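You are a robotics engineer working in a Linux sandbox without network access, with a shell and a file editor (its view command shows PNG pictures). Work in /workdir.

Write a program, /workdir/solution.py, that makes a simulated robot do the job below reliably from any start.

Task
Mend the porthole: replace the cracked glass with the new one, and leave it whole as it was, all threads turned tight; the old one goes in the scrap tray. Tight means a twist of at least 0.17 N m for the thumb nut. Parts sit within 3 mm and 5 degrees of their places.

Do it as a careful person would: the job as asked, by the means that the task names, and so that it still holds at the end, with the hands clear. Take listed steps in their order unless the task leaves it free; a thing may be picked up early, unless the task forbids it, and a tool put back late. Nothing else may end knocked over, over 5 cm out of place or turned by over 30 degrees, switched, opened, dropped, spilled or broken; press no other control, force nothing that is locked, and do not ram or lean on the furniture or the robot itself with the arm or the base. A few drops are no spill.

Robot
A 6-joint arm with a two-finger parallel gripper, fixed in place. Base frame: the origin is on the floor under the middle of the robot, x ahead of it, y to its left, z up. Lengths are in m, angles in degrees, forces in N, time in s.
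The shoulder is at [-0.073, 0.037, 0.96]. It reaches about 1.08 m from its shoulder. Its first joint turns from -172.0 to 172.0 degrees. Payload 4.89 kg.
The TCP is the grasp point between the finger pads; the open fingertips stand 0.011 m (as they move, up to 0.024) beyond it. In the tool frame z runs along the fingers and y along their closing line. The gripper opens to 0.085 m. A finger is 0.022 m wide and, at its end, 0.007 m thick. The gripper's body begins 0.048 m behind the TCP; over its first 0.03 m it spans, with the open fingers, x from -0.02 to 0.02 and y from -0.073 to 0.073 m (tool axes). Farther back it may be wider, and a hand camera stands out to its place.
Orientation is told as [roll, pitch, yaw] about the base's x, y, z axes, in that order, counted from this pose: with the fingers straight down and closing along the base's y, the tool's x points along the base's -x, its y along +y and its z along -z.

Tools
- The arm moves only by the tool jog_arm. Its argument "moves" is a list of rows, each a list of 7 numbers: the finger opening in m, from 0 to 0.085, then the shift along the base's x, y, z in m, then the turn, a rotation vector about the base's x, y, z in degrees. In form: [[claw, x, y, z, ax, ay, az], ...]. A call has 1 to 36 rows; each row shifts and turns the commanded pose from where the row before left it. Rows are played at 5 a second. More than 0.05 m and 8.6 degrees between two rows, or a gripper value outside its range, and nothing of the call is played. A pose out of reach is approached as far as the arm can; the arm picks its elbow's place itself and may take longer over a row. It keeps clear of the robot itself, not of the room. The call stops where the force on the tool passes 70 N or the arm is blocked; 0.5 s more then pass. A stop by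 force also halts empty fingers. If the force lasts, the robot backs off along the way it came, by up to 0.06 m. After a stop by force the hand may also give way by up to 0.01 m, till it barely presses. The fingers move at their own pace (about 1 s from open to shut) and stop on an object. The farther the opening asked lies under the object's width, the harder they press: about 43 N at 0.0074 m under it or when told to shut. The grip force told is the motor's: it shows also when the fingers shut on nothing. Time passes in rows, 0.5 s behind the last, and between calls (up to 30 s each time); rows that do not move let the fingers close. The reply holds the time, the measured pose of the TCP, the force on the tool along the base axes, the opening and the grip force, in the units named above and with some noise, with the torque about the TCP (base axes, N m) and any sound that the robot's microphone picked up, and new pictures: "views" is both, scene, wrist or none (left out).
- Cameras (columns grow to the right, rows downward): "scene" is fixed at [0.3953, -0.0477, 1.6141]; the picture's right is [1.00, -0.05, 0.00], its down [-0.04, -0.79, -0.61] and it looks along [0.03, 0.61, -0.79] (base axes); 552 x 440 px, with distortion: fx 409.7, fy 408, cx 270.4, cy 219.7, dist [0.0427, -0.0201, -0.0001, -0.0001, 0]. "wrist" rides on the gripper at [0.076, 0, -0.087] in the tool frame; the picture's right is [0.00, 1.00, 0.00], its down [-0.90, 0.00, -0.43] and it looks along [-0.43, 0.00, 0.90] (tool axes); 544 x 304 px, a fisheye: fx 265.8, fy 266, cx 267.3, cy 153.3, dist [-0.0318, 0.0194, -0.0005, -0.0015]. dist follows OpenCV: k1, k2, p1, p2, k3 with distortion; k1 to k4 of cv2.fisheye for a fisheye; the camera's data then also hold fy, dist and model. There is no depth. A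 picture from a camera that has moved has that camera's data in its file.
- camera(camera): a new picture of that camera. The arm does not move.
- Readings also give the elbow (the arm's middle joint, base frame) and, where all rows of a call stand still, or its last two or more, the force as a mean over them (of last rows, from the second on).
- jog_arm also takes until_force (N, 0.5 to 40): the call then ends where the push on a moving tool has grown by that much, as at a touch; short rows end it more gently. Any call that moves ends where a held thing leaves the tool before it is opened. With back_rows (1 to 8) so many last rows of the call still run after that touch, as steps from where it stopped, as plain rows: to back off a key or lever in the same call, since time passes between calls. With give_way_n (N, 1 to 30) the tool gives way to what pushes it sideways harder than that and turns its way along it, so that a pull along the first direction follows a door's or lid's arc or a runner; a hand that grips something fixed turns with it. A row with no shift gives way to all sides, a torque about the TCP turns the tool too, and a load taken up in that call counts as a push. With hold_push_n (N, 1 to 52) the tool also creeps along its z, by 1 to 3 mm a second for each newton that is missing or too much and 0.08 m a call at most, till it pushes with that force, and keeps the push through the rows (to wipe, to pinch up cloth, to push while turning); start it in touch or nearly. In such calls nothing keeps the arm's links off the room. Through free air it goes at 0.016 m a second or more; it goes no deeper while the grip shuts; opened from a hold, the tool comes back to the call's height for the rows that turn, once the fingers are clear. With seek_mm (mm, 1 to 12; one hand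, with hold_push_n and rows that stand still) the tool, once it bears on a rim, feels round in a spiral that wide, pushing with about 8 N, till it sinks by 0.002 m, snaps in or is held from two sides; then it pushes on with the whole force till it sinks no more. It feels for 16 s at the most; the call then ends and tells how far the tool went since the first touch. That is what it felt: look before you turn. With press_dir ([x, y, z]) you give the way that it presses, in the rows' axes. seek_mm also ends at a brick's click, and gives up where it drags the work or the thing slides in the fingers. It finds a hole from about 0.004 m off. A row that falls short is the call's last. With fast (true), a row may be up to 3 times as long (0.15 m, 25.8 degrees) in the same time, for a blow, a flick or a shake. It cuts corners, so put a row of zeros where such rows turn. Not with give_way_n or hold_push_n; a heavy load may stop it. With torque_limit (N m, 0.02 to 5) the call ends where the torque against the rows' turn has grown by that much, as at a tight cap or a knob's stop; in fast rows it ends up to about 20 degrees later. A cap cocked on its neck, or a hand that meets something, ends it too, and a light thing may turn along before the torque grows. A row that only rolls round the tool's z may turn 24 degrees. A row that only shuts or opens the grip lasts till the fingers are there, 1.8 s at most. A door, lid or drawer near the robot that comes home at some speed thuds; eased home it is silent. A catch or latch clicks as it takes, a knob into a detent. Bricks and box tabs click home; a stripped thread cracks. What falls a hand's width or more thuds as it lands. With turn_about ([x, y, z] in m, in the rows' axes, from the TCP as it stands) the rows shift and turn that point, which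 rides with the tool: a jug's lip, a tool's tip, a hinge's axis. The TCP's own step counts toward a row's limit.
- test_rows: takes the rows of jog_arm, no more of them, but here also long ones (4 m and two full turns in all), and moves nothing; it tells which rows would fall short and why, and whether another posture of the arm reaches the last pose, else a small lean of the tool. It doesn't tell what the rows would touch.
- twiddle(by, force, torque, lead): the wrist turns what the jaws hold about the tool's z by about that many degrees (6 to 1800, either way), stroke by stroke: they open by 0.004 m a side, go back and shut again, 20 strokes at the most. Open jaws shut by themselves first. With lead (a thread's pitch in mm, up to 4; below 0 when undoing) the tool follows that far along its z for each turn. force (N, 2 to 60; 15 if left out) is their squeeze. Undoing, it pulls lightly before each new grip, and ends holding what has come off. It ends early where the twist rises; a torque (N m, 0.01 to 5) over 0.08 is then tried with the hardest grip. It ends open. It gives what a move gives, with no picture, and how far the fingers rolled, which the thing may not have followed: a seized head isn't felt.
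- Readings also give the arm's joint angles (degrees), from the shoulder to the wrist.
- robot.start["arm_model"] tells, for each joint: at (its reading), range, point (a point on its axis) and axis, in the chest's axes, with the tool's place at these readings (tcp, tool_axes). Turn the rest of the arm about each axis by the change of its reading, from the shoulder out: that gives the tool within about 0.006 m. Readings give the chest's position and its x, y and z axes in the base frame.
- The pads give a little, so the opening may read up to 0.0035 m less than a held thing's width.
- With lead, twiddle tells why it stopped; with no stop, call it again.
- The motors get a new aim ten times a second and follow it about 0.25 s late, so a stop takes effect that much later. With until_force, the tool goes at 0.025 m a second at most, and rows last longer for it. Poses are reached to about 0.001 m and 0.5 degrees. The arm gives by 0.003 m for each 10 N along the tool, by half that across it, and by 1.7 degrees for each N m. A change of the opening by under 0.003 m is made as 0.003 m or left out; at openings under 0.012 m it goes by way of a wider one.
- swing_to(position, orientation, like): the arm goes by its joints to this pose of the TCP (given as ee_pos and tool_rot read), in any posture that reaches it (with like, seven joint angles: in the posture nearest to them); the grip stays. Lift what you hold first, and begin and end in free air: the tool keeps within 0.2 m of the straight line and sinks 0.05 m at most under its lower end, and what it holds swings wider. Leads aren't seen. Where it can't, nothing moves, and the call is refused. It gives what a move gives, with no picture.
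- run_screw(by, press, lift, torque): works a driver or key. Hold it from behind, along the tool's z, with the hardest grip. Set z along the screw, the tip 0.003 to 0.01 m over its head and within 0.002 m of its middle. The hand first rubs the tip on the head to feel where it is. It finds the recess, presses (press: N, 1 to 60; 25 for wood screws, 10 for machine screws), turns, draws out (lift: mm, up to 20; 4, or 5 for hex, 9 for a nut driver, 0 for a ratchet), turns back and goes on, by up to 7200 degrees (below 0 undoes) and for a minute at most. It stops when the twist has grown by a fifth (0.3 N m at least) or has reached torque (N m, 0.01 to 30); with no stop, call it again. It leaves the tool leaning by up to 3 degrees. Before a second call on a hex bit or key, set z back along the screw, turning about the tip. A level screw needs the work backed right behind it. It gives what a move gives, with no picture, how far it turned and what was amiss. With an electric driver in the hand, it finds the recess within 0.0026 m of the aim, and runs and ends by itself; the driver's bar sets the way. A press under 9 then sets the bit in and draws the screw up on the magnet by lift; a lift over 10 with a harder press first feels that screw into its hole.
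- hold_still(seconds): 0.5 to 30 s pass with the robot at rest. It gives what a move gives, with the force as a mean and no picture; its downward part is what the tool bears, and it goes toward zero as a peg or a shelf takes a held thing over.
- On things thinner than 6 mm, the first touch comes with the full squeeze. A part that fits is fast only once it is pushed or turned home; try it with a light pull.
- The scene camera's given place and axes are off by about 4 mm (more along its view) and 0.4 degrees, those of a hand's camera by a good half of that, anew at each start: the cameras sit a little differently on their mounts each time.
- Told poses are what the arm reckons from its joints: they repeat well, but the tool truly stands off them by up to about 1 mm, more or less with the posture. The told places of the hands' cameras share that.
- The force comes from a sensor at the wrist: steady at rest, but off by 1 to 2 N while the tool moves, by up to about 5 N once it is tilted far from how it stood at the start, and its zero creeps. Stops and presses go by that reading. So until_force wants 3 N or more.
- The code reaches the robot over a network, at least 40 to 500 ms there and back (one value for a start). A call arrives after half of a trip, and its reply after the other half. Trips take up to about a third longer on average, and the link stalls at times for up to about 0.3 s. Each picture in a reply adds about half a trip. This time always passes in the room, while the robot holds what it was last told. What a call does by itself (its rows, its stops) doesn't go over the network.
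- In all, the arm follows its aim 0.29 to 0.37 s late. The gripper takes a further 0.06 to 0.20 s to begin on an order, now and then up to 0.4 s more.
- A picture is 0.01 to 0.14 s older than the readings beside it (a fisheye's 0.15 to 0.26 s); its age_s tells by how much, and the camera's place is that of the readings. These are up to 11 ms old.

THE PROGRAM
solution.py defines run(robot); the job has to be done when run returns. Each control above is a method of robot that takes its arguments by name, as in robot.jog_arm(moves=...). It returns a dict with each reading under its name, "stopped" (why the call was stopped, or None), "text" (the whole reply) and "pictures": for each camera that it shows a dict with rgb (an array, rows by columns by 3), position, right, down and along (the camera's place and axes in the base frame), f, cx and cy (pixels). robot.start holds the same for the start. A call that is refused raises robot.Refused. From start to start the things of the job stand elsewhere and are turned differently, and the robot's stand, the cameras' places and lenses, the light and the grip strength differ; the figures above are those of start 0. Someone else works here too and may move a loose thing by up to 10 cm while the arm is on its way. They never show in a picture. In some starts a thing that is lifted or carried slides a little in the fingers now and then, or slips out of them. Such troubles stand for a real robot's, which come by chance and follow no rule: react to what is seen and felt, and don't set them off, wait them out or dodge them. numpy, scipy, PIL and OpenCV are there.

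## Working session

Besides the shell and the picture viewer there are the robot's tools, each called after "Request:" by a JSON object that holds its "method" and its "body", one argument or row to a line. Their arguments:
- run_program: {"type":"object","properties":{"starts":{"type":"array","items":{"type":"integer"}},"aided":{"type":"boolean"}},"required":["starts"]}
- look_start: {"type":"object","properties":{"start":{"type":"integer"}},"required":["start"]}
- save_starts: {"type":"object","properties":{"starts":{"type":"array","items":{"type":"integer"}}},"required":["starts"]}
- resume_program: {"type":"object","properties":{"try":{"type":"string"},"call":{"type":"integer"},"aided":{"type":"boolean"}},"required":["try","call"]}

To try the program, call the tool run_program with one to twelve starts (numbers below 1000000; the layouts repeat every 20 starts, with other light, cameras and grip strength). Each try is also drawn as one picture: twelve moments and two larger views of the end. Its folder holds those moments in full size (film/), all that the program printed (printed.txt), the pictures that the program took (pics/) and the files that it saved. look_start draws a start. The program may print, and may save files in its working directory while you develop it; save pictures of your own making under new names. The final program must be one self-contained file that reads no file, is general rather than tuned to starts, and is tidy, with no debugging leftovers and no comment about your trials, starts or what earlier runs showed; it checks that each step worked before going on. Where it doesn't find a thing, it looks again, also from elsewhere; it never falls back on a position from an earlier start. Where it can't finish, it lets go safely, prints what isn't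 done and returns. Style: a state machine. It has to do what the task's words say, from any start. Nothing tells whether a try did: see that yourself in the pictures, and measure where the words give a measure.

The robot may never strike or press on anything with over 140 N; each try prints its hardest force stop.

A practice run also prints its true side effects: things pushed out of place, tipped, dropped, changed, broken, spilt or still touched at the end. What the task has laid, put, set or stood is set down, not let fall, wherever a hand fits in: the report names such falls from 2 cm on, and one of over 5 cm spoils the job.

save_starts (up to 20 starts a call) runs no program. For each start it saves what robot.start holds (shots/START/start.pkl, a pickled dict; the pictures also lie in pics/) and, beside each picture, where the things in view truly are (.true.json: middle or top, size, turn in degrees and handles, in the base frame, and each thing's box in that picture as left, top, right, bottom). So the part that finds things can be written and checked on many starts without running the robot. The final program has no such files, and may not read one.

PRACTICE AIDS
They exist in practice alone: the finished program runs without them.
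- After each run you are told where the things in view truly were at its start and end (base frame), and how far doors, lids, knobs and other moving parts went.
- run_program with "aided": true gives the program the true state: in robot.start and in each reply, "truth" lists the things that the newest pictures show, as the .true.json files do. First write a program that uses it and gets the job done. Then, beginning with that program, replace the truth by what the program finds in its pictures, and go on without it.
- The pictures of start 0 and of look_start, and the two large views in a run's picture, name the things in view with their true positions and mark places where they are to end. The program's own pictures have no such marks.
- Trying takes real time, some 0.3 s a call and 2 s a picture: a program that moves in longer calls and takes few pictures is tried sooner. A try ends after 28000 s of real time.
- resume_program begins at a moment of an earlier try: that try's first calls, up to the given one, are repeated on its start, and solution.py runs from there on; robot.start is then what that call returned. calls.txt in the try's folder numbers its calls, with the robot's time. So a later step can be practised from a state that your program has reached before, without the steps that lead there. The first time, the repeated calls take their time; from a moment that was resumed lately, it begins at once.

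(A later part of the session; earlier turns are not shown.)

```bash
cd /workdir; cat src/d_find.py
```

```text
# ---------------------------------------------------------------------------------------------
# Knowing where things are
# ---------------------------------------------------------------------------------------------
HOVER = 0.12        # height of the TCP over the table at which the fingers clear everything
SURE = 0.62         # agreement at which a find needs no second opinion
LIKELY = 0.42       # agreement below which a find is no find


def pulled_in(place, limit):
    """The place, brought nearer to the robot if it lies beyond that distance."""
    scale = min(1.0, limit / np.linalg.norm(place[:2]))
    return np.array([place[0] * scale, place[1] * scale, place[2]])


def turned_like(where, model, folds):
    """Of the poses in which a thing looks the same, the one that is nearest to a model pose."""
    if not folds:
        axis = where[:3, 2]
        return pose(where[:3, 3], bearing(axis) if abs(axis[2]) < 0.9999 else 0, tilt_of(where))
    options = [where @ pose(yaw=360 * i / folds) for i in range(folds)]
    return max(options, key=lambda option: option[:3, 0] @ model[:3, 0])


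class Bench:
    """The things on the table, and the ways of finding them with the cameras."""

    def __init__(self, arm):
        self.arm = arm
        self.frame, self.tray, self.board = Frame("frame"), Tray("scrap tray"), Board("board")
        self.old_glass = Glass("cracked glass", pose((0, 0, 0.028)))
        self.new_glass = Glass("new glass", self.old_glass.seat, fitted=False)
        self.gasket = Gasket("gasket", pose((0, 0, 0.039)))
        self.bezel = Bezel("bezel", pose((0, 0, 0.047)))
        self.guard = Guard("guard", pose((0, 0, 0.056)))
        self.nuts = [Nut("nut %d" % (i + 1), pose(polar(STUD_CIRCLE, 120 * i, 0.06))) for i in range(3)]
        self.parts = [self.old_glass, self.new_glass, self.gasket, self.bezel, self.guard, *self.nuts]
        self.spots = self.bare = None

    def relief(self, *without):
        things = [self.frame, self.tray, self.board, *self.parts]
        return Relief([thing for thing in things if thing not in without])

    def set_frame(self, where):
        self.frame.where = where
        for part in self.parts:
            if part.fitted:
                part.where = where @ part.seat

    def travel(self, goal):
        """The poses by which the empty hand gets to a goal over the top of everything."""
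        aim = self.arm.aim
        if apart(aim, goal) < 0.004 and abs(self.arm.turn_to(goal)) < 3:
            return [goal]
        ends = [raised(end, max(0.0, TABLE + HOVER - end[2, 3])) for end in (aim, goal)]
        return [*[end for end, own in zip(ends, (aim, goal)) if end[2, 3] > own[2, 3]], goal]

    def view_from(self, place, yaw, pitch=0.0):
        limit = 0.92 - 0.3 * max(0.0, place[2] - 0.9) - 0.004 * pitch
        return self.arm.look(*self.travel(pose(pulled_in(place, limit), yaw, pitch)))

    def views_of(self, place, height, turns):
        """Views from over a place, with the camera swung round it by each of the turns."""
        self.arm.opening = WIDE
        spot = np.r_[place[:2], max(TABLE + HOVER - 0.02, place[2] + height)]
        middle = self.arm.heading(spot)
        turns = sorted(turns, reverse=bool(self.arm.wrist < 0))
        return [self.view_from(spot, middle + turn) for turn in turns]

    def overviews(self, centre):
        self.arm.opening = WIDE
        sides = sorted((-0.2, 0.0, 0.2), reverse=bool(self.arm.aim[1, 3] > centre[1]))
        return [self.view_from(np.array([centre[0] - 0.01, centre[1] + side, TABLE + 0.28]), 0, 18)
                for side in sides]

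    def spot(self, thing, views, centre, radius):
        """The best fit of the frame, the tray or the board within a radius of a centre."""
        seeds = strewn(thing, centre, radius, Relief([]), int(3000 + 150000 * radius ** 2))
        where, score = search(thing.marks, seeds, views, 2 * LEVEL)[0]
        if thing.where is not None:
            where = turned_like(where, thing.where, 4 if thing is self.frame else thing.folds)
        return where, score

    def follow(self, thing, views):
        """Finds the frame or the tray anew in views of its place. Tells whether that worked."""
        for radius in (0.01, 0.14):
            where, score = self.spot(thing, views, thing.where[:3, 3], radius)
            if score > LIKELY:
                thing.where = where
                self.set_frame(self.frame.where)
                return True
        return False

    def check(self, thing):
        """Looks where the frame or the tray stands now, and gives that view."""
        for _ in range(3):
            before = thing.where
            height = HOVER if thing is self.frame else 0.17
            yaw = yaw_of(before) if thing is self.frame else self.arm.heading(before[:3, 3])
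            view = self.view_from(before[:3, 3] + height * UP, yaw)
            if not self.follow(thing, [view]):
                self.survey()
            elif apart(before, thing.where) < 0.01:
                return view
        raise Mishap("the %s is not to be found" % thing.name)

    def discover(self):
        """Finds the frame roughly: in the scene picture, else by looking round with the hand."""
        centre = np.array([0.5, 0.2, TABLE])
        scene = View(self.arm.robot.camera(camera="scene")["pictures"]["scene"])
        where, score = self.spot(self.frame, [scene], centre, 0.7)
        for angle in (35, 70, 0, -35, -70):
            if score > LIKELY:
                break
            place = polar(0.7, angle, TABLE + 0.3)
            where, score = self.spot(self.frame, [self.view_from(place, angle, 18)], place, 0.35)
        if score <= LIKELY:
            raise Mishap("the porthole is not to be found")
        self.set_frame(where)

    def calibrate(self):
        """Views the whole porthole from four sides. That tells which way it faces, and how the
        wrist camera really sits on the hand."""
        place = self.frame.where[:3, 3]
        far = self.views_of(place, 0.2, (0,))
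        if not self.follow(self.frame, far):
            raise Mishap("the porthole is not where it seemed to be")
        views = far + self.views_of(self.frame.where[:3, 3], HOVER, (-135, -45, 45, 135))
        spreads = np.r_[[0.003] * 3, [0.006] * 3, 0.003, 0.003, 0.03]

        def fitted(marks, start):
            def place(x):
                for view in views:
                    view.remount(x[:6])
                return nudged(start, np.r_[x[6:8], 0, 0, 0, x[8]])
            x = adjust(marks, place, views, spreads, (7, 6, 5, 4, 3, 2, 2, 1.5, 1.5))
            return place(x), x[:6]

        where = fitted(Frame.marks, self.frame.where)[0]
        holes = Frame.assembled[Frame.assembled[:, 12] == HOLE]
        where = max((where @ pose(yaw=90 * i) for i in range(4)),
                    key=lambda option: agreement(holes, option, views))
        where, mount = fitted(Frame.assembled, where)
        if min(agreement(marks, where, views) for marks in (Frame.marks, holes)) < LIKELY:
            raise Mishap("the views of the porthole do not agree")
        self.arm.mount = mount
        self.set_frame(where)

    def survey(self):
        """Looks over the table for the frame, the tray, the board and the bare cloth between."""
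        centre = self.frame.where[:3, 3]
        views = self.overviews(centre)
        for thing in (self.frame, self.tray, self.board):
            if thing.where is None or not self.follow(thing, views):
                where, score = self.spot(thing, views, centre, 0.45)
                if score > LIKELY:
                    thing.where = where
        self.set_frame(self.frame.where)
        steps = np.arange(-0.4, 0.4, 0.004)
        self.spots = np.dstack(np.meshgrid(centre[0] + steps, centre[1] + steps, TABLE))
        green = [np.nan_to_num(view.share(GREEN, self.spots)) for view in views]
        self.bare = cv2.medianBlur((np.max(green, axis=0) > 0.5).astype(np.uint8), 3)
        return views

    def free_spots(self, part, room):
        """Places on the bare table with that much room round them, nearest to the part first."""
        free = self.bare * (self.relief(part).height(self.spots) < TABLE + 0.001)
        gaps = 0.004 * cv2.distanceTransform(np.pad(free, 1).astype(np.uint8), cv2.DIST_L2, 5)
        roomy = (gaps[1:-1, 1:-1] > room) & (np.linalg.norm(self.spots[..., :2], axis=2) < 0.88)
        spots = self.spots[::2, ::2][roomy[::2, ::2]]
        return spots[np.argsort(np.linalg.norm(spots - part.where[:3, 3], axis=1))]

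    def candidates(self, part, views, centre, radius):
        """Fits of a part within a radius of a centre, best first, leaving out its look-alikes."""
        relief = self.relief(part)
        seeds = strewn(part, centre, radius, relief, int(min(20000 + 1e6 * radius ** 2, 90000)))
        if part.where is not None:
            seeds = np.vstack([seeds, scattered(part.where[None], 500, FREE)])
        twins = [other.where for other in self.parts if type(other) is type(part)
                 and other is not part and other.where is not None]
        for twin in twins:
            seeds = seeds[np.linalg.norm(seeds[:, :3, 3] - twin[:3, 3], axis=1) > 1.4 * part.radius]
        fits = [self.levelled(part, fit, views, relief) for fit in search(part.marks, seeds, views, FREE)]
        fits = [(where, score) for where, score in fits
                if -0.004 < relief.clearance(apply(where, np.vstack(part.blocks))) + 0.03
                and all(np.linalg.norm((where - twin)[:3, 3]) > 0.9 * part.radius for twin in twins)
                and apply(where, np.vstack(part.blocks))[:, 2].min() > TABLE - 0.004]
        return sorted(fits, key=lambda fit: -fit[1])

    @staticmethod
    def levelled(part, fit, views, relief):
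        """The fit with the part lying flat, unless the views speak for a tilt."""
        where, score = fit
        middle = np.vstack(part.blocks).mean(0)
        flat = pose(yaw=yaw_of(where)) if where[2, 2] > 0 else pose(pitch=180)
        flat[:3, 3] = apply(where, middle) - flat[:3, :3] @ middle
        flat, flat_score = refine(part.marks, flat, views, FREE * (1, 1, 1, 1e-3, 1e-3, 1))
        return (flat, flat_score) if flat_score > score - 0.05 else fit

    def examine(self, part, place, radius):
        """The best fit of a part in close views of a place."""
        views = self.views_of(place, 0.1, (-50, 50))
        return max(self.candidates(part, views, place, radius), key=lambda fit: fit[1], default=(None, 0))

    def locate(self, part):
        """Finds a loose part: where it was last, else round there, else anywhere on the table."""
        best = (None, 0.0)
        last = (self.board.where if self.board.where is not None else self.frame.where) \
            if part.where is None else part.where
        last = last[:3, 3]
        if part.where is not None:
            best = self.examine(part, last, 0.04)
        for wide in (False, True):
            if best[1] > SURE:
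                break
            views = self.survey() if wide else self.views_of(last, 0.19, (-70, 0, 70))
            centre, radius = (self.frame.where[:3, 3], 0.42) if wide else (last, 0.2)
            tried = []
            for where, _ in self.candidates(part, views, centre, radius):
                if best[1] <= SURE and all(apart(where, other) > 0.02 for other in tried):
                    tried.append(where)
                    best = max(best, self.examine(part, where[:3, 3], 0.025), key=lambda fit: fit[1])
            if best[1] > LIKELY + 0.08:
                break
        if best[1] < LIKELY:
            raise Mishap("the %s is not to be found" % part.name)
        part.where = turned_like(best[0], self.frame.where, part.folds)
```

```bash
cd /workdir; cat src/e_hand.py src/f_job.py
```

```text
# ---------------------------------------------------------------------------------------------
# Handling the parts
# ---------------------------------------------------------------------------------------------
GAP = 0.006         # how far a carried part keeps above what is under it
NUT_LEAN = (-25, 65)    # how far the hand can be pitched near the table, for its camera and body


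def lean_of(grip):
    """By how much a part is pitched in the hand."""
    return np.degrees(np.arctan2(grip[0, 2], grip[2, 2]))


def righting_pitch(grip):
    """The hand's pitch that stands the held part upright, or else on its rim, and the tilt left."""
    for rest in (0, 90, -90):
        wanted = wrap(rest - lean_of(grip))
        pitch = np.clip(wanted, *NUT_LEAN)
        if abs(wanted - pitch) <= 12:
            return pitch, abs(rest)
    return 0.0, 180


class Handler:
    """Takes, carries and sets down one part at a time."""

    def __init__(self, arm, bench):
        self.arm, self.bench = arm, bench
        self.held = None
        self.grip = None        # pose of the held part in the hand

    def surroundings(self, part):
        bench = self.bench
        return bench.relief(part, *([bench.gasket] if part is bench.bezel else []))

    def choose(self, options, part, margin=0.004):
        """Of (cost, hand pose) pairs, the pose that is cheapest, clear of things and in reach."""
        relief = self.surroundings(part)
        points = np.vstack([hand_points(opening) for opening in (part.opening, part.width)])
        ranked = []
        for cost, hand in options:
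            twist = abs(wrap(yaw_of(hand) - self.arm.heading(hand[:3, 3])))
            clearance = relief.clearance(apply(hand, points))
            if twist < (WRIST_LIMIT if tilt_of(hand) < 25 else 125) and clearance > -0.001:
                ranked.append((cost + (twist / 150) ** 2 + 400 * max(0.0, margin - clearance), hand))
        for _, hand in sorted(ranked, key=lambda entry: entry[0])[:12]:
            if self.arm.reaches(raised(hand, 0.06), hand):
                return hand
        raise Mishap("the hand finds no room for the %s" % part.name)

    def grasps(self, part):
        """The ways to take a loose part, with their costs."""
        if isinstance(part, Nut) and tilt_of(part.where) > 1:
            return self.tumbled_grasps(part)
        spins = range(0, 360, 120 if part.folds else 15)
        hands = [part.where @ pose(yaw=spin) @ pose(part.grip, flip)
                 for spin in spins for flip in ((0, 180) if part.folds else (0,))]
        facing = yaw_of(self.bench.frame.where)
        return [(abs(wrap(yaw_of(hand) - facing)) / 200, hand) for hand in hands]

    @staticmethod
    def tumbled_grasps(nut):
        """The ways to take a nut across its rim from which it can be set down nearer upright."""
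        options = []
        for spin in range(0, 360, 15):
            closing = (nut.where @ pose(yaw=spin))[:3, 1]
            if abs(closing[2]) > 0.55:
                continue
            level = pose(apply(nut.where, nut.waist * UP), bearing(closing) - 90, 0,
                         np.degrees(np.arcsin(closing[2])))
            for pitch in (-15, 0, 15, 30, 45, 60):
                for depth in (0.019, 0.0215, 0.024):
                    hand = level @ pose(pitch=pitch) @ pose(depth * UP)
                    grip = np.linalg.inv(hand) @ nut.where
                    back, rest = righting_pitch(grip)
                    if rest < max(45, tilt_of(nut.where) - 25):
                        left = abs(wrap(lean_of(grip) + back)) - rest
                        options.append((rest / 30 + (tilt_of(hand) + abs(back)) / 100
                                        + abs(left) / 20 + 60 * depth, hand))
        return options

    def take(self, part):
        """Finds the part and closes the fingers on it."""
        arm, bench = self.arm, self.bench
        if part.fitted:
            arm.opening = WIDE
            bench.check(bench.frame)
            hand = part.where @ pose(part.grip)
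        else:
            bench.locate(part)
            hand = self.choose(self.grasps(part), part, 0.002 if isinstance(part, Nut) else 0.004)
        self.close_on(part, hand)

    def close_on(self, part, hand):
        arm = self.arm
        arm.opening = part.opening
        arm.move(*self.bench.travel(hand @ pose(0.028 * UP)))
        if arm.feel(hand, 6, 0.003) and np.linalg.norm((hand - arm.hand)[:3, 3]) > 0.002:
            part.fitted = part.fitted and isinstance(part, Nut)
            raise Mishap("the fingers met something on their way to the %s" % part.name)
        self.grip = np.linalg.inv(arm.hand) @ part.where
        self.grip[1, 3] -= apply(self.grip, part.waist * UP)[1]
        arm.set_fingers(part.squeeze)
        if not -0.0045 < arm.width - part.width < 0.002:
            part.fitted = part.fitted and isinstance(part, Nut)
            raise Mishap("the fingers did not close on the %s" % part.name)
        self.held = part

    def clear_height(self, hand, relief):
        """The height of the hand, at that place and turn, at which it and its part are clear."""
        part, where = self.held, hand @ self.grip
        lowest = apply(where, np.vstack(part.blocks))[:, 2].min() - part.belly
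        rise = max(relief.highest(apply(where, part.waist * UP), part.radius + 0.008) - lowest,
                   -relief.clearance(apply(hand, hand_points(part.width + 0.01))))
        return hand[2, 3] + rise + GAP

    def lift(self):
        """Raises the held part clear of what it rested on, or off the studs."""
        arm, part = self.arm, self.held
        rise = self.clear_height(arm.aim, self.surroundings(part)) - arm.aim[2, 3]
        if arm.feel(raised(arm.aim, max(rise, GAP)), 9, 0.003):
            self.release()
            raise Mishap("the %s does not come free" % part.name)
        part.fitted = False

    def carry(self, goal):
        """Carries the held part low over the things on the table, till it is just above the goal."""
        arm, relief = self.arm, self.surroundings(self.held)
        turn = arm.turn_to(goal)
        swing = abs(turn) + abs(tilt_of(goal) - tilt_of(arm.aim))
        path = [arm.aim, *between(arm.aim, goal, turn, int(max(apart(arm.aim, goal) / 0.012, swing / 7)) + 1)]
        heights = np.pad([self.clear_height(hand, relief) for hand in path], 1, "edge")
        heights = np.max([heights[:-2], heights[1:-1], heights[2:]], axis=0)
        arm.move(*[raised(hand, height - hand[2, 3]) for hand, height in zip(path, heights)], step=0.016)
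        self.check_held()

    def check_held(self):
        if self.arm.width < self.held.width - 0.0045:
            raise Dropped("the %s is no longer between the fingers" % self.held.name)

    def lower(self, goal, beyond):
        """Lowers the held part till it bears on something. Tells how far above the goal that is."""
        self.arm.feel(raised(goal, -beyond), 4, 0.0015)
        self.check_held()
        return self.arm.hand[2, 3] - goal[2, 3]

    def release(self):
        """Opens the fingers a little and draws them straight back."""
        arm, part = self.arm, self.held
        if part is not None:
            part.where = turned_like(arm.hand @ self.grip, arm.hand @ self.grip, part.folds)
            arm.set_fingers(part.opening)
        self.held = None
        arm.move(arm.aim @ pose(0.035 * UP), step=0.015)

    def resting(self, place, yaw, pitch):
        """The hand's pose at which the held part rests on the level of a place."""
        hand = pose(yaw=yaw, pitch=pitch)
        where = hand @ self.grip
        hand[:2, 3] = place[:2] - apply(where, self.held.waist * UP)[:2]
        hand[2, 3] = place[2] - apply(where, np.vstack(self.held.blocks))[:, 2].min()
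        return hand

    def set_down(self, goal):
        part = self.held
        self.carry(goal)
        height = self.lower(goal, 0.006)
        self.release()
        if height > part.belly + 0.008:
            raise Mishap("the %s came to rest on something" % part.name)

    def park(self):
        """Sets the held part down on the bare table, upright if one turn of the hand can do that."""
        arm, part = self.arm, self.held
        part.where = arm.hand @ self.grip
        pitch, rest = righting_pitch(self.grip)
        spots = self.bench.free_spots(part, max(part.radius + 0.018, 0.034))
        if abs(pitch) < 30:
            spots, yaws = spots[:40:8], yaw_of(arm.aim) + np.arange(0, 360, 20)
        else:
            spots, yaws = spots[::1 + len(spots) // 40], np.arange(0, 360, 20)
        relief, points = self.surroundings(part), hand_points(part.opening)
        options = []
        for spot in spots:
            for yaw in yaws:
                hand, opposite = (self.resting(spot, yaw + turn, pitch) for turn in (0, 180))
                twist = abs(wrap(yaw - arm.heading(spot)))
                if rest and (abs(twist - 90) > 25 or relief.clearance(apply(opposite, points)) < 0):
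                    continue
                options.append((5 * apart(hand, arm.aim) + abs(wrap(yaw - yaw_of(arm.aim))) / 250, hand))
        self.set_down(self.choose(options, part, 0.001))

    def regrip_by_sight(self, view):
        """Measures how the part sits in the fingers now. Tells how far it has slid."""
        part, own = self.held, [view.in_hand()]
        seeds = scattered(self.grip[None], 3000, 1.5 * GRIPPED)
        grip, score = search(part.marks, seeds, own, GRIPPED)[0]
        self.seen = (grip, score, refine(part.marks, self.grip, own, GRIPPED / 4))
        return grip, score

    def seat_hands(self, seat):
        """The hand poses that bring the held part to a seat, with their costs."""
        spins = range(0, 360, 120 if self.held.folds else 15)
        level = self.grip if self.held.folds else self.grip @ pose(yaw=-yaw_of(self.grip))
        hands = [seat @ pose(yaw=spin) @ np.linalg.inv(level) for spin in spins]
        return [(abs(wrap(yaw_of(hand) - yaw_of(seat))) / 60, hand) for hand in hands]

    def insert(self, seat, tolerance, yaw=None):
        """Brings the held part to a seat, given in the frame's axes, and lowers it home."""
        arm, bench, part = self.arm, self.bench, self.held

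        def goal_near(yaw):
            hands = [hand for _, hand in self.seat_hands(bench.frame.where @ seat)]
            return min(hands, key=lambda hand: abs(wrap(yaw_of(hand) - yaw)))

        goal = goal_near(yaw_of(bench.frame.where) if yaw is None else yaw)
        for _ in range(3):
            self.carry(goal)
            view, before = arm.look(), bench.frame.where
            self.regrip_by_sight(view)
            if not bench.follow(bench.frame, [view]):
                raise Mishap("the frame is not where it was")
            goal = goal_near(yaw_of(goal))
            if apart(before, bench.frame.where) < 0.003:
                break
        above = arm.aim[2, 3] - goal[2, 3]
        for shift in [np.zeros(3)] + [polar(0.0014, angle) for angle in (0, 180, 90, 270)]:
            aim = pose(shift) @ goal
            arm.move(raised(aim, above), step=0.004)
            height = self.lower(aim, 0.004)
            if height < tolerance:
                return
            above = height + 0.003
            arm.move(raised(arm.aim, 0.003), step=0.004)
        raise Mishap("the %s does not go home" % part.name)


# ---------------------------------------------------------------------------------------------
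# The job, as a state machine. Each state does one step, checks it and names the next state. After
# a mishap the hand is made free and the same state starts again from what it then sees.
# ---------------------------------------------------------------------------------------------
THREAD = 6.0        # turns that a nut makes from its seat to the end of the stud's thread
PITCH = 0.001
LOOSE_GRIP = 0.033  # opening at which the fingers swing round a nut without touching it
MISHAP_LIMIT = 4


class Job:
    def __init__(self, robot):
        self.arm = Arm(robot)
        self.bench = Bench(self.arm)
        self.handler = Handler(self.arm, self.bench)
        self.turns_out = {nut: 0.0 for nut in self.bench.nuts}
        self.parked = set()

    def run(self):
        state, mishaps = self.find_porthole, 0
        while state is not None:
            try:
                state = state()
            except (Mishap, self.arm.robot.Refused) as mishap:
                print("%s: %s" % (state.__name__.replace("_", " "), mishap))
                mishaps += 1
                self.free_hand(mishap)
                if mishaps > MISHAP_LIMIT:
                    print("NOT DONE: gave up at '%s'" % state.__name__.replace("_", " "))
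                    break
        self.arm.opening = WIDE
        self.arm.move(raised(self.arm.aim, max(0.0, TABLE + 0.2 - self.arm.aim[2, 3])))

    def free_hand(self, mishap):
        """Ends with the fingers empty and drawn back; a loose part in them is set down first."""
        handler = self.handler
        part = handler.held
        if part is not None and not part.fitted and not isinstance(mishap, Dropped):
            try:
                handler.lift()
                handler.park()
                return
            except Mishap as second:
                print("setting down the %s: %s" % (part.name, second))
        if handler.held is not None:
            part.fitted = part.fitted and not isinstance(mishap, Dropped)
        handler.release()

    # -- Helpers ---------------------------------------------------------------------------------
    def put_aside(self, part):
        """Takes a part from wherever it is and leaves it upright on the table."""
        for _ in range(4):
            if self.handler.held is None:
                self.handler.take(part)
            self.handler.lift()
            self.handler.park()
            self.bench.locate(part)
            if tilt_of(part.where) < 5:
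                self.parked.add(part)
                return
        raise Mishap("the %s does not lie flat" % part.name)

    def fit(self, part, tolerance):
        """Takes a part from wherever it is and sets it on its seat."""
        self.parked.discard(part)
        self.handler.take(part)
        self.handler.lift()
        self.handler.insert(part.seat, tolerance)
        self.handler.release()

    def nut_hand(self, nut):
        """The hand's pose for turning a nut on its stud, at the present yaw."""
        place = apply(self.bench.frame.where @ nut.seat, nut.grip) + self.turns_out[nut] * PITCH * UP
        return pose(place, yaw_of(self.arm.aim))

    def go_to_nut(self, nut, wrist):
        """Brings the open fingers round a nut on its stud, with the wrist at that angle."""
        arm = self.arm
        arm.opening = LOOSE_GRIP
        arm.move(*self.bench.travel(raised(self.nut_hand(nut), 0.024)))
        arm.roll_wrist(wrist)
        if arm.feel(self.nut_hand(nut), 6, 0.003):
            raise Mishap("the fingers met something on their way to %s" % nut.name)

    def swing_back(self, wrist):
        self.arm.opening = LOOSE_GRIP
        self.arm.play(self.arm.still() + self.arm.roll_rows(self.arm.wrist - wrist))

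    def stroke(self, nut, angle, step=ROLL_STEP, **guards):
        """Grips a nut and turns it by an angle (below 0 tightens). Tells whether torque ended that."""
        arm, wrist = self.arm, self.arm.wrist
        rows = arm.rows([self.nut_hand(nut)], 0.004) if arm.opening != nut.squeeze else []
        arm.opening = nut.squeeze
        stopped = arm.play(rows + arm.still() + arm.roll_rows(angle, step, PITCH * angle / 360), **guards)
        if abs(arm.width - nut.width) > 0.003:
            nut.fitted = False
            raise Mishap("%s is not on its stud" % nut.name)
        self.turns_out[nut] = float(np.clip(self.turns_out[nut] + (wrist - arm.wrist) / 360, 0, THREAD))
        return stopped

    def comes_off(self):
        """Tries the gripped nut with a light pull."""
        return not self.arm.feel(raised(self.arm.aim, 0.004), 5)

    # -- States ----------------------------------------------------------------------------------
    def find_porthole(self):
        self.bench.discover()
        self.bench.calibrate()
        return self.find_the_rest

    def find_the_rest(self):
        bench = self.bench
        bench.survey()
        if bench.tray.where is None:
            raise Mishap("the scrap tray is not to be found")
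        bench.locate(bench.new_glass)
        return self.remove_nuts

    def remove_nuts(self):
        arm, handler = self.arm, self.handler
        nut = next((nut for nut in self.bench.nuts if nut not in self.parked), None)
        if nut is None:
            return self.remove_guard
        if nut.fitted:
            arm.opening = WIDE
            self.bench.check(self.bench.frame)
            self.go_to_nut(nut, WRIST_LIMIT)
            for _ in range(12):
                self.stroke(nut, arm.wrist + WRIST_LIMIT)
                if self.turns_out[nut] > THREAD - 0.8 and self.comes_off():
                    break
                self.swing_back(WRIST_LIMIT)
            else:
                raise Mishap("%s does not come off" % nut.name)
            handler.held, handler.grip, nut.fitted = nut, pose(-np.array(nut.grip)), False
        self.put_aside(nut)
        return self.remove_nuts

    def remove_guard(self):
        if self.bench.guard.fitted:
            self.bench.survey()
        self.put_aside(self.bench.guard)
        return self.remove_bezel

    def remove_bezel(self):
        self.put_aside(self.bench.bezel)
        return self.remove_gasket

    def remove_gasket(self):
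        """The gasket may have come away under the bezel; then it stays there."""
        bench = self.bench
        if self.bezel_on_gasket():
            bench.gasket.fitted, bench.gasket.where = False, None
        else:
            self.put_aside(bench.gasket)
        return self.scrap_old_glass

    def bezel_on_gasket(self):
        bezel = self.bench.bezel
        ground = self.handler.surroundings(bezel).highest(bezel.where[:3, 3], 0.025)
        return bezel.where[2, 3] - ground > bezel.belly / 2

    def scrap_old_glass(self):
        arm, bench, handler = self.arm, self.bench, self.handler
        glass, tray = bench.old_glass, bench.tray
        arm.opening = WIDE
        bench.check(tray)
        handler.take(glass)
        handler.lift()
        middle = tray.where[:3, 3] + tray.floor * UP
        options = [(50 * inward + abs(pitch) / 8,
                    handler.resting(middle - polar(inward, yaw), yaw, pitch))
                   for yaw in yaw_of(tray.where) + np.arange(0, 360, 90)
                   for inward in (0, 0.012, 0.022) for pitch in (0, -8, -15)]
        handler.set_down(handler.choose(options, glass))
        bench.check(tray)
        bench.locate(glass)
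        if np.abs(apply(np.linalg.inv(tray.where), glass.where[:3, 3]) / (0.04, 0.045, 0.015)).max() > 1:
            raise Mishap("the cracked glass is not in the tray")
        return self.fit_new_glass

    def seated(self, part, views=None):
        """Checks by sight that a part that was just set on the frame sits in its seat."""
        bench = self.bench
        views = bench.views_of(bench.frame.where[:3, 3], HOVER, (-50, 50))
        if not bench.follow(bench.frame, views):
            bench.check(bench.frame)
            raise Mishap("the frame was not where it had been")
        seat = bench.frame.where @ part.seat
        seat = turned_like(seat, part.where, part.folds) if part.folds else seat
        where, score = refine(part.marks, seat, views, FREE)
        off = np.linalg.inv(seat) @ where
        if score < LIKELY or np.linalg.norm(off[:3, 3]) > 0.003 or tilt_of(off) > 4:
            raise Mishap("the %s does not sit right" % part.name)
        part.fitted, part.where = True, seat
        return views

    def fit_new_glass(self):
        self.fit(self.bench.new_glass, 0.0022)
        self.seated(self.bench.new_glass)
        return self.fit_gasket

    def fit_gasket(self):
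        gasket = self.bench.gasket
        if gasket.where is not None:
            self.fit(gasket, 0.0025)
            self.seated(gasket)
        return self.fit_bezel

    def fit_bezel(self):
        self.fit(self.bench.bezel, 0.003)
        self.seated(self.bench.bezel)
        self.bench.gasket.fitted = True
        return self.fit_guard

    def fit_guard(self):
        self.fit(self.bench.guard, 0.003)
        self.seated(self.bench.guard)
        return self.fit_nuts

    def fit_nuts(self):
        """Starts a nut on its stud and runs it down to half a turn short of its seat."""
        arm, bench, handler = self.arm, self.bench, self.handler
        nut = next((nut for nut in bench.nuts if not nut.fitted or self.turns_out[nut] > 0.7), None)
        if nut is None:
            return self.tighten_nuts
        if nut.fitted:
            bench.check(bench.frame)
            self.go_to_nut(nut, -WRIST_LIMIT)
        else:
            handler.take(nut)
            if tilt_of(nut.where) > 1:
                self.put_aside(nut)
                return self.fit_nuts
            handler.lift()
            start = raised(nut.seat, THREAD * PITCH)
            handler.insert(start, 0.0018, arm.heading(apply(bench.frame.where, start[:3, 3])) + 155)
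            self.turns_out[nut] = THREAD
            self.stroke(nut, arm.wrist - WRIST_LIMIT, torque_limit=0.2)
            if self.comes_off():
                raise Mishap("the thread of %s did not catch" % nut.name)
            handler.held, nut.fitted = None, True
        while self.turns_out[nut] > 0.55:
            self.swing_back(-WRIST_LIMIT)
            angle = min(2 * WRIST_LIMIT, 360 * (self.turns_out[nut] - 0.45))
            self.stroke(nut, -angle, torque_limit=0.3)
        self.let_go_of_nut()
        return self.fit_nuts

    def let_go_of_nut(self):
        self.arm.set_fingers(LOOSE_GRIP)
        self.arm.move(raised(self.arm.aim, 0.024))

    def tighten_nuts(self):
        arm, bench = self.arm, self.bench
        bench.check(bench.frame)
        for nut in bench.nuts:
            self.go_to_nut(nut, -WRIST_LIMIT)
            arm.set_fingers(nut.squeeze)
            out = []
            for _ in range(70):
                arm.play(arm.roll_rows(-4.5))
                out.append("%d:%d" % (yaw_of(arm.hand), 100 * arm.reading["wrist_torque"][2]))
                if arm.reading["wrist_torque"][2] > 0.38:
                    break
            print(" ".join(out))
            self.let_go_of_nut()
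        arm.opening = WIDE
        bench.check(bench.frame)
        return None


def run(robot):
    Job(robot).run()
```

```bash
cd /workdir; ls runs/012_start200 | head -30; grep -n -v '^  ' runs/012_start200/log.txt | cut -c1-230
```

```text
000.pkl
001.pkl
002.pkl
003.pkl
004.pkl
005.pkl
006.pkl
007.pkl
008.pkl
009.pkl
010.pkl
011.pkl
012.pkl
013.pkl
014.pkl
015.pkl
016.pkl
017.pkl
018.pkl
019.pkl
020.pkl
021.pkl
022.pkl
023.pkl
024.pkl
025.pkl
026.pkl
027.pkl
028.pkl
029.pkl
1:== STATE find_porthole t=0 call 0
3:SPOT frame r=0.70 [510.6 469.2 740.0 y-97.8 t0.0] 0.52 err [8.6 3.3 0.5] tilt 0
6:SPOT frame r=0.01 [502.9 464.7 740.0 y-97.5 t0.0] 0.65 err [ 0.9 -1.3  0.5] tilt 0
15:CALIBRATE [ 2.   0.4  1.8 -0.6  2.1 -0.3] [502.8 466.9 740.0 y-7.3 t0.0] err [0.8 0.9 0.5] tilt 0
16:== STATE find_the_rest t=21 call 6
23:SPOT frame r=0.01 [502.4 466.5 740.0 y-7.3 t0.0] 0.65 err [0.4 0.5 0.5] tilt 0
24:SPOT scrap tray r=0.45 [536.9 658.8 740.0 y-168.5 t0.0] 0.83 err [ 1.9 -1.2  0. ] tilt 0
25:SPOT board r=0.45 [618.9 228.7 740.0 y-3.4 t0.0] 0.69 err [  69.9 -231.3  -60. ] tilt 0
32:CANDIDATES new glass r=0.20 [572.8 325.4 749.5 y106.3 t0.0] 0.89 [572.8 325.4 749.4 y-38.7 t0.0] 0.89 [801.7 304.4 758.1 y68.3 t55.4] 0.60
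37:CANDIDATES new glass r=0.03 [572.5 325.2 750.0 y56.9 t0.0] 0.94 [572.5 325.2 749.9 y-95.4 t0.0] 0.93 [572.5 325.2 749.9 y-84.3 t0.0] 0.93
38:LOCATE new glass [572.5 325.2 750.0 y0.0 t0.0] err [ 0.5  1.2 -0. ] tilt 0
39:== STATE remove_nuts t=52 call 14
42:SPOT frame r=0.01 [502.7 466.9 740.0 y-7.3 t0.0] 0.66 err [0.7 0.9 0.5] tilt 0
62:CHOOSE [630.8 458.9 771.0 y78.3 t0.0]
65:LOWER nut 1 0.1
72:CANDIDATES nut 1 r=0.04 [631.4 462.3 739.9 y-9.7 t0.0] 0.73 [631.5 462.4 739.9 y5.5 t0.0] 0.72 [631.5 462.3 739.8 y4.7 t0.0] 0.72
73:LOCATE nut 1 [631.4 462.3 739.9 y0.0 t0.0] err [ 1.4  1.3 -0.1] tilt 0
74:== STATE remove_nuts t=139 call 41
77:SPOT frame r=0.01 [502.9 467.1 740.0 y-7.2 t0.0] 0.66 err [0.9 1.1 0.5] tilt 0
97:CHOOSE [446.8 594.9 771.0 y85.1 t0.0]
100:LOWER nut 2 -0.3
107:CANDIDATES nut 2 r=0.04 [447.4 597.5 739.4 y1.1 t0.0] 0.73 [447.3 597.4 739.6 y4.6 t0.0] 0.70 [447.3 597.4 739.7 y-4.0 t0.0] 0.69
108:LOCATE nut 2 [447.4 597.5 739.4 y0.0 t0.0] err [ 1.4  1.5 -0.6] tilt 0
109:== STATE remove_nuts t=225 call 68
112:SPOT frame r=0.01 [502.4 466.6 740.0 y-7.2 t0.0] 0.68 err [0.4 0.6 0.5] tilt 0
132:CHOOSE [470.8 346.9 771.0 y78.7 t0.0]
135:LOWER nut 3 0.1
142:CANDIDATES nut 3 r=0.04 [471.5 348.3 739.7 y-5.2 t0.0] 0.72 [471.5 348.3 739.8 y-109.5 t0.0] 0.71 [471.7 348.3 739.5 y-26.5 t0.0] 0.67
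143:LOCATE nut 3 [471.5 348.3 739.7 y0.0 t0.0] err [ 0.5  1.3 -0.3] tilt 0
144:== STATE remove_nuts t=311 call 95
145:== STATE remove_guard t=311 call 95
152:SPOT frame r=0.01 [502.8 466.9 740.0 y-7.2 t0.0] 0.71 err [0.8 0.9 0.5] tilt 0
153:SPOT scrap tray r=0.01 [537.0 659.6 740.0 y-168.7 t0.0] 0.85 err [ 2.  -0.4  0. ] tilt 0
154:SPOT board r=0.01 [619.2 228.6 740.0 y-3.4 t0.0] 0.68 err [ 148.2 -118.4    0. ] tilt 0
157:SPOT frame r=0.01 [503.2 467.5 740.0 y-7.2 t0.0] 0.71 err [1.2 1.5 0.5] tilt 0
162:CHOOSE [342.1 474.7 776.6 y-7.2 t0.1]
165:LOWER guard -0.5
172:CANDIDATES guard r=0.04 [342.8 475.9 739.9 y112.3 t0.0] 0.72 [342.8 475.9 739.9 y-127.7 t0.0] 0.72 [342.8 475.9 739.9 y-7.7 t0.0] 0.72
173:LOCATE guard [342.8 475.9 739.9 y-7.7 t0.0] err [ 0.5  1.2 -0.1] tilt 0
174:== STATE remove_bezel t=349 call 110
177:SPOT frame r=0.01 [502.9 467.6 740.0 y-7.2 t0.0] 0.70 err [0.9 1.6 0.5] tilt 0
182:CHOOSE [392.5 322.4 761.1 y-7.2 t0.1]
185:LOWER bezel 7.7
192:CANDIDATES bezel r=0.04 [391.0 324.1 747.9 y-7.3 t0.0] 0.74 [391.0 324.1 747.9 y-7.3 t0.0] 0.74 [391.0 324.1 747.9 y-7.3 t0.0] 0.74
193:LOCATE bezel [391.0 324.1 747.9 y-7.3 t0.0] err [0.7 0.7 0.4] tilt 0
194:== STATE remove_gasket t=383 call 122
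195:== STATE scrap_old_glass t=383 call 122
198:SPOT scrap tray r=0.01 [535.6 661.3 740.0 y-168.8 t0.0] 0.61 err [ 0.7  1.3 -0. ] tilt 0
201:SPOT frame r=0.01 [503.0 467.4 740.0 y-7.2 t0.0] 0.72 err [0.  0.4 0.5] tilt 0
206:CHOOSE [535.7 661.3 772.7 y11.2 t0.0]
209:LOWER cracked glass 0.2
214:SPOT scrap tray r=0.01 [535.7 661.0 740.0 y-168.6 t0.0] 0.69 err [0.7 1.  0. ] tilt 0
219:CANDIDATES cracked glass r=0.04 [536.3 661.9 744.2 y125.3 t0.0] 0.80 [536.4 661.9 744.0 y-0.8 t0.0] 0.80 [536.4 662.0 744.0 y-88.7 t0.0] 0.79
220:LOCATE cracked glass [536.3 661.9 744.2 y0.0 t0.0] err [1.3 0.9 0.2] tilt 0
221:== STATE fit_new_glass t=419 call 136
226:CANDIDATES new glass r=0.04 [572.4 325.4 750.2 y2.2 t0.0] 0.93 [572.4 325.4 750.2 y30.4 t0.0] 0.93 [572.4 325.4 750.2 y2.0 t0.0] 0.93
227:LOCATE new glass [572.4 325.4 750.2 y0.0 t0.0] err [0.4 1.4 0.2] tilt 0
228:CHOOSE [572.4 325.4 779.2 y0.0 t0.0]
236:REGRIP_BY_SIGHT new glass felt [-0.1 0.0 -29.1 y0.3 t0.2] search [-0.6 1.5 -28.2 y2.3 t0.9] 0.98 near [-0.0 0.0 -29.1 y0.3 t0.5] 0.36 felt-err [ 1.1 -0.2  0.3] tilt 0
237:SPOT frame r=0.01 [503.6 467.6 740.0 y-7.3 t0.0] 0.68 err [0.6 0.6 0.5] tilt 0
240:LOWER new glass 3.7
244:LOWER new glass 3.4
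248:LOWER new glass 3.7
252:LOWER new glass 5.2
256:LOWER new glass 0.3
263:SPOT frame r=0.01 [503.2 467.6 740.0 y-7.4 t0.0] 0.69 err [0.2 0.6 0.5] tilt 0
264:== STATE fit_gasket t=469 call 163
265:== STATE fit_bezel t=469 call 163
270:CANDIDATES bezel r=0.04 [390.9 324.1 747.7 y-7.3 t0.0] 0.73 [390.9 324.1 747.7 y-7.4 t0.0] 0.73 [391.0 324.1 747.6 y-7.3 t0.0] 0.73
271:LOCATE bezel [390.9 324.1 747.7 y-7.3 t0.0] err [0.6 0.6 0.2] tilt 0
272:CHOOSE [392.9 323.8 768.7 y-7.3 t0.0]
280:REGRIP_BY_SIGHT bezel felt [-2.2 -0.0 -20.8 y-0.0 t0.1] search [-2.6 1.3 -19.8 y0.1 t0.1] 0.71 near [-2.2 0.0 -20.9 y-0.0 t0.3] 0.33 felt-err [-0.1  0.1  0.1] tilt 0
281:SPOT frame r=0.01 [503.2 467.6 740.0 y-7.3 t0.0] 0.51 err [0.2 0.6 0.5] tilt 0
284:LOWER bezel 21.6
288:LOWER bezel 21.9
292:LOWER bezel 21.1
296:LOWER bezel 21.3
300:LOWER bezel 0.6
307:SPOT frame r=0.01 [503.3 468.1 740.0 y-7.2 t0.0] 0.67 err [0.3 1.1 0.5] tilt 0
308:== STATE fit_guard t=523 call 190
313:CANDIDATES guard r=0.04 [343.0 475.8 740.0 y-7.7 t0.0] 0.71 [343.0 475.8 740.0 y-7.7 t0.0] 0.71 [343.0 475.8 740.0 y-7.7 t0.0] 0.71
314:LOCATE guard [343.0 475.8 740.0 y-7.7 t0.0] err [0.6 1.1 0. ] tilt 0
315:CHOOSE [343.0 475.8 777.0 y-7.7 t0.0]
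323:REGRIP_BY_SIGHT guard felt [0.4 -0.0 -37.2 y-0.0 t0.3] search [0.5 1.5 -37.3 y-0.7 t1.9] 0.70 near [0.5 0.0 -37.1 y0.2 t0.2] 0.37 felt-err [ 1.2 -0.4  0.1] tilt 0
324:SPOT frame r=0.01 [503.2 468.1 740.0 y-7.2 t0.0] 0.65 err [0.2 1.  0.5] tilt 0
327:LOWER guard 12.6
331:LOWER guard 13.3
335:LOWER guard 13.2
339:LOWER guard 12.9
343:LOWER guard 0.4
350:SPOT frame r=0.01 [503.2 467.9 740.0 y-7.2 t0.0] 0.67 err [0.2 0.9 0.5] tilt 0
351:== STATE fit_nuts t=573 call 217
356:CANDIDATES nut 1 r=0.04 [631.4 462.2 739.3 y-6.8 t0.0] 0.77 [631.4 462.2 739.3 y-8.3 t0.0] 0.76 [631.5 462.2 739.2 y4.7 t0.0] 0.75
357:LOCATE nut 1 [631.4 462.2 739.3 y0.0 t0.0] err [ 1.4  1.2 -0.7] tilt 0
358:CHOOSE [631.4 462.2 770.3 y0.0 t0.0]
366:REGRIP_BY_SIGHT nut 1 felt [-0.2 -0.0 -31.1 y-0.3 t0.3] search [-1.7 -1.8 -30.3 y5.1 t2.0] 0.57 near [-0.2 -0.0 -31.1 y-0.3 t0.1] 0.29 felt-err [-0.7  0.3 -0.6] tilt 1
367:SPOT frame r=0.01 [504.9 467.8 740.0 y-7.2 t0.0] 0.57 err [1.9 0.8 0.5] tilt 0
370:LOWER nut 1 2.5
374:LOWER nut 1 2.5
378:LOWER nut 1 2.1
382:LOWER nut 1 2.1
386:LOWER nut 1 2.1
388:## t=616 fit nuts: the nut 1 does not go home
390:CHOOSE [630.4 410.6 771.1 y68.0 t0.3]
393:LOWER nut 1 -0.7
396:== STATE fit_nuts t=627 call 247
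401:CANDIDATES nut 1 r=0.04 [631.1 410.9 738.9 y4.5 t0.0] 0.79 [631.1 410.9 738.9 y4.9 t0.0] 0.78 [631.2 410.9 738.9 y-3.4 t0.0] 0.77
402:LOCATE nut 1 [631.1 410.9 738.9 y0.0 t0.0] err [ 1.1  0.9 -1.1] tilt 0
403:CHOOSE [631.1 410.9 769.9 y0.0 t0.0]
411:REGRIP_BY_SIGHT nut 1 felt [-0.1 -0.0 -30.7 y0.3 t0.1] search [2.9 -1.3 -35.1 y3.4 t7.8] 0.52 near [-0.7 0.0 -31.0 y0.3 t0.2] 0.37 felt-err [-1.6 -0.2 -1.4] tilt 0
412:SPOT frame r=0.01 [504.7 467.8 740.0 y-7.3 t0.0] 0.58 err [1.7 0.8 0.5] tilt 0
415:LOWER nut 1 2.0
419:LOWER nut 1 2.0
423:LOWER nut 1 1.9
427:LOWER nut 1 1.8
431:LOWER nut 1 1.9
433:## t=671 fit nuts: the nut 1 does not go home
435:CHOOSE [630.4 410.7 770.7 y67.7 t0.1]
438:LOWER nut 1 -1.1
441:== STATE fit_nuts t=683 call 277
446:CANDIDATES nut 1 r=0.04 [630.7 410.2 739.5 y-3.2 t0.0] 0.79 [630.7 410.2 739.5 y-31.1 t0.0] 0.77 [630.7 410.1 739.5 y-6.8 t0.0] 0.77
447:LOCATE nut 1 [630.7 410.2 739.5 y0.0 t0.0] err [ 0.7  1.2 -0.5] tilt 0
448:CHOOSE [630.7 410.2 770.5 y0.0 t0.0]
456:REGRIP_BY_SIGHT nut 1 felt [0.1 0.0 -30.5 y0.3 t0.1] search [11.1 -1.3 -40.2 y1.2 t22.1] 0.60 near [-0.1 0.0 -30.6 y0.3 t0.1] 0.29 felt-err [-0.4 -0.2 -0.3] tilt 0
457:SPOT frame r=0.01 [505.0 468.2 740.0 y-7.3 t0.0] 0.57 err [2.  1.2 0.5] tilt 0
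460:LOWER nut 1 2.7
464:LOWER nut 1 2.5
468:LOWER nut 1 2.7
472:LOWER nut 1 2.6
476:LOWER nut 1 2.5
478:## t=727 fit nuts: the nut 1 does not go home
480:CHOOSE [630.3 410.4 770.5 y68.0 t0.1]
483:LOWER nut 1 -0.2
486:== STATE fit_nuts t=738 call 307
491:CANDIDATES nut 1 r=0.04 [630.7 410.4 739.6 y11.4 t0.0] 0.79 [630.7 410.4 739.6 y-18.2 t0.0] 0.79 [630.8 410.5 739.6 y-9.8 t0.0] 0.78
492:LOCATE nut 1 [630.7 410.4 739.6 y0.0 t0.0] err [ 0.7  1.4 -0.4] tilt 0
493:CHOOSE [630.7 410.4 770.6 y0.0 t0.0]
501:REGRIP_BY_SIGHT nut 1 felt [-0.1 0.0 -31.3 y0.0 t0.0] search [2.5 -0.9 -34.8 y-0.8 t6.0] 0.64 near [-0.2 0.0 -31.5 y0.0 t0.2] 0.39 felt-err [-1.2 -0.5 -0.9] tilt 0
502:SPOT frame r=0.01 [504.6 468.0 740.0 y-7.4 t0.0] 0.58 err [1.6 1.  0.5] tilt 0
505:LOWER nut 1 2.4
509:LOWER nut 1 2.2
513:LOWER nut 1 2.0
517:LOWER nut 1 2.5
521:LOWER nut 1 2.3
523:## t=782 fit nuts: the nut 1 does not go home
525:CHOOSE [630.4 410.7 771.3 y67.8 t0.0]
528:LOWER nut 1 -0.4
531:== STATE fit_nuts t=793 call 337
536:CANDIDATES nut 1 r=0.04 [631.1 411.1 739.4 y-3.9 t0.0] 0.76 [631.1 411.1 739.4 y-8.5 t0.0] 0.76 [631.1 411.1 739.3 y-170.3 t0.0] 0.76
537:LOCATE nut 1 [631.1 411.1 739.4 y0.0 t0.0] err [ 1.1  1.1 -0.6] tilt 0
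538:CHOOSE [631.1 411.1 770.4 y0.0 t0.0]
546:REGRIP_BY_SIGHT nut 1 felt [-0.5 -0.0 -30.9 y0.2 t0.1] search [-1.0 -0.7 -31.6 y2.6 t5.7] 0.60 near [-0.8 -0.0 -31.2 y0.2 t0.1] 0.30 felt-err [-1.4  0.1 -0.5] tilt 0
547:SPOT frame r=0.01 [505.1 467.7 740.0 y-7.2 t0.0] 0.56 err [2.1 0.7 0.5] tilt 0
550:LOWER nut 1 2.4
554:LOWER nut 1 2.5
558:LOWER nut 1 2.3
562:LOWER nut 1 2.3
566:LOWER nut 1 2.3
568:## t=837 fit nuts: the nut 1 does not go home
570:CHOOSE [630.6 411.1 770.9 y67.5 t0.0]
573:LOWER nut 1 -0.7
576:## t=848 NOT DONE: gave up at 'fit nuts'
```

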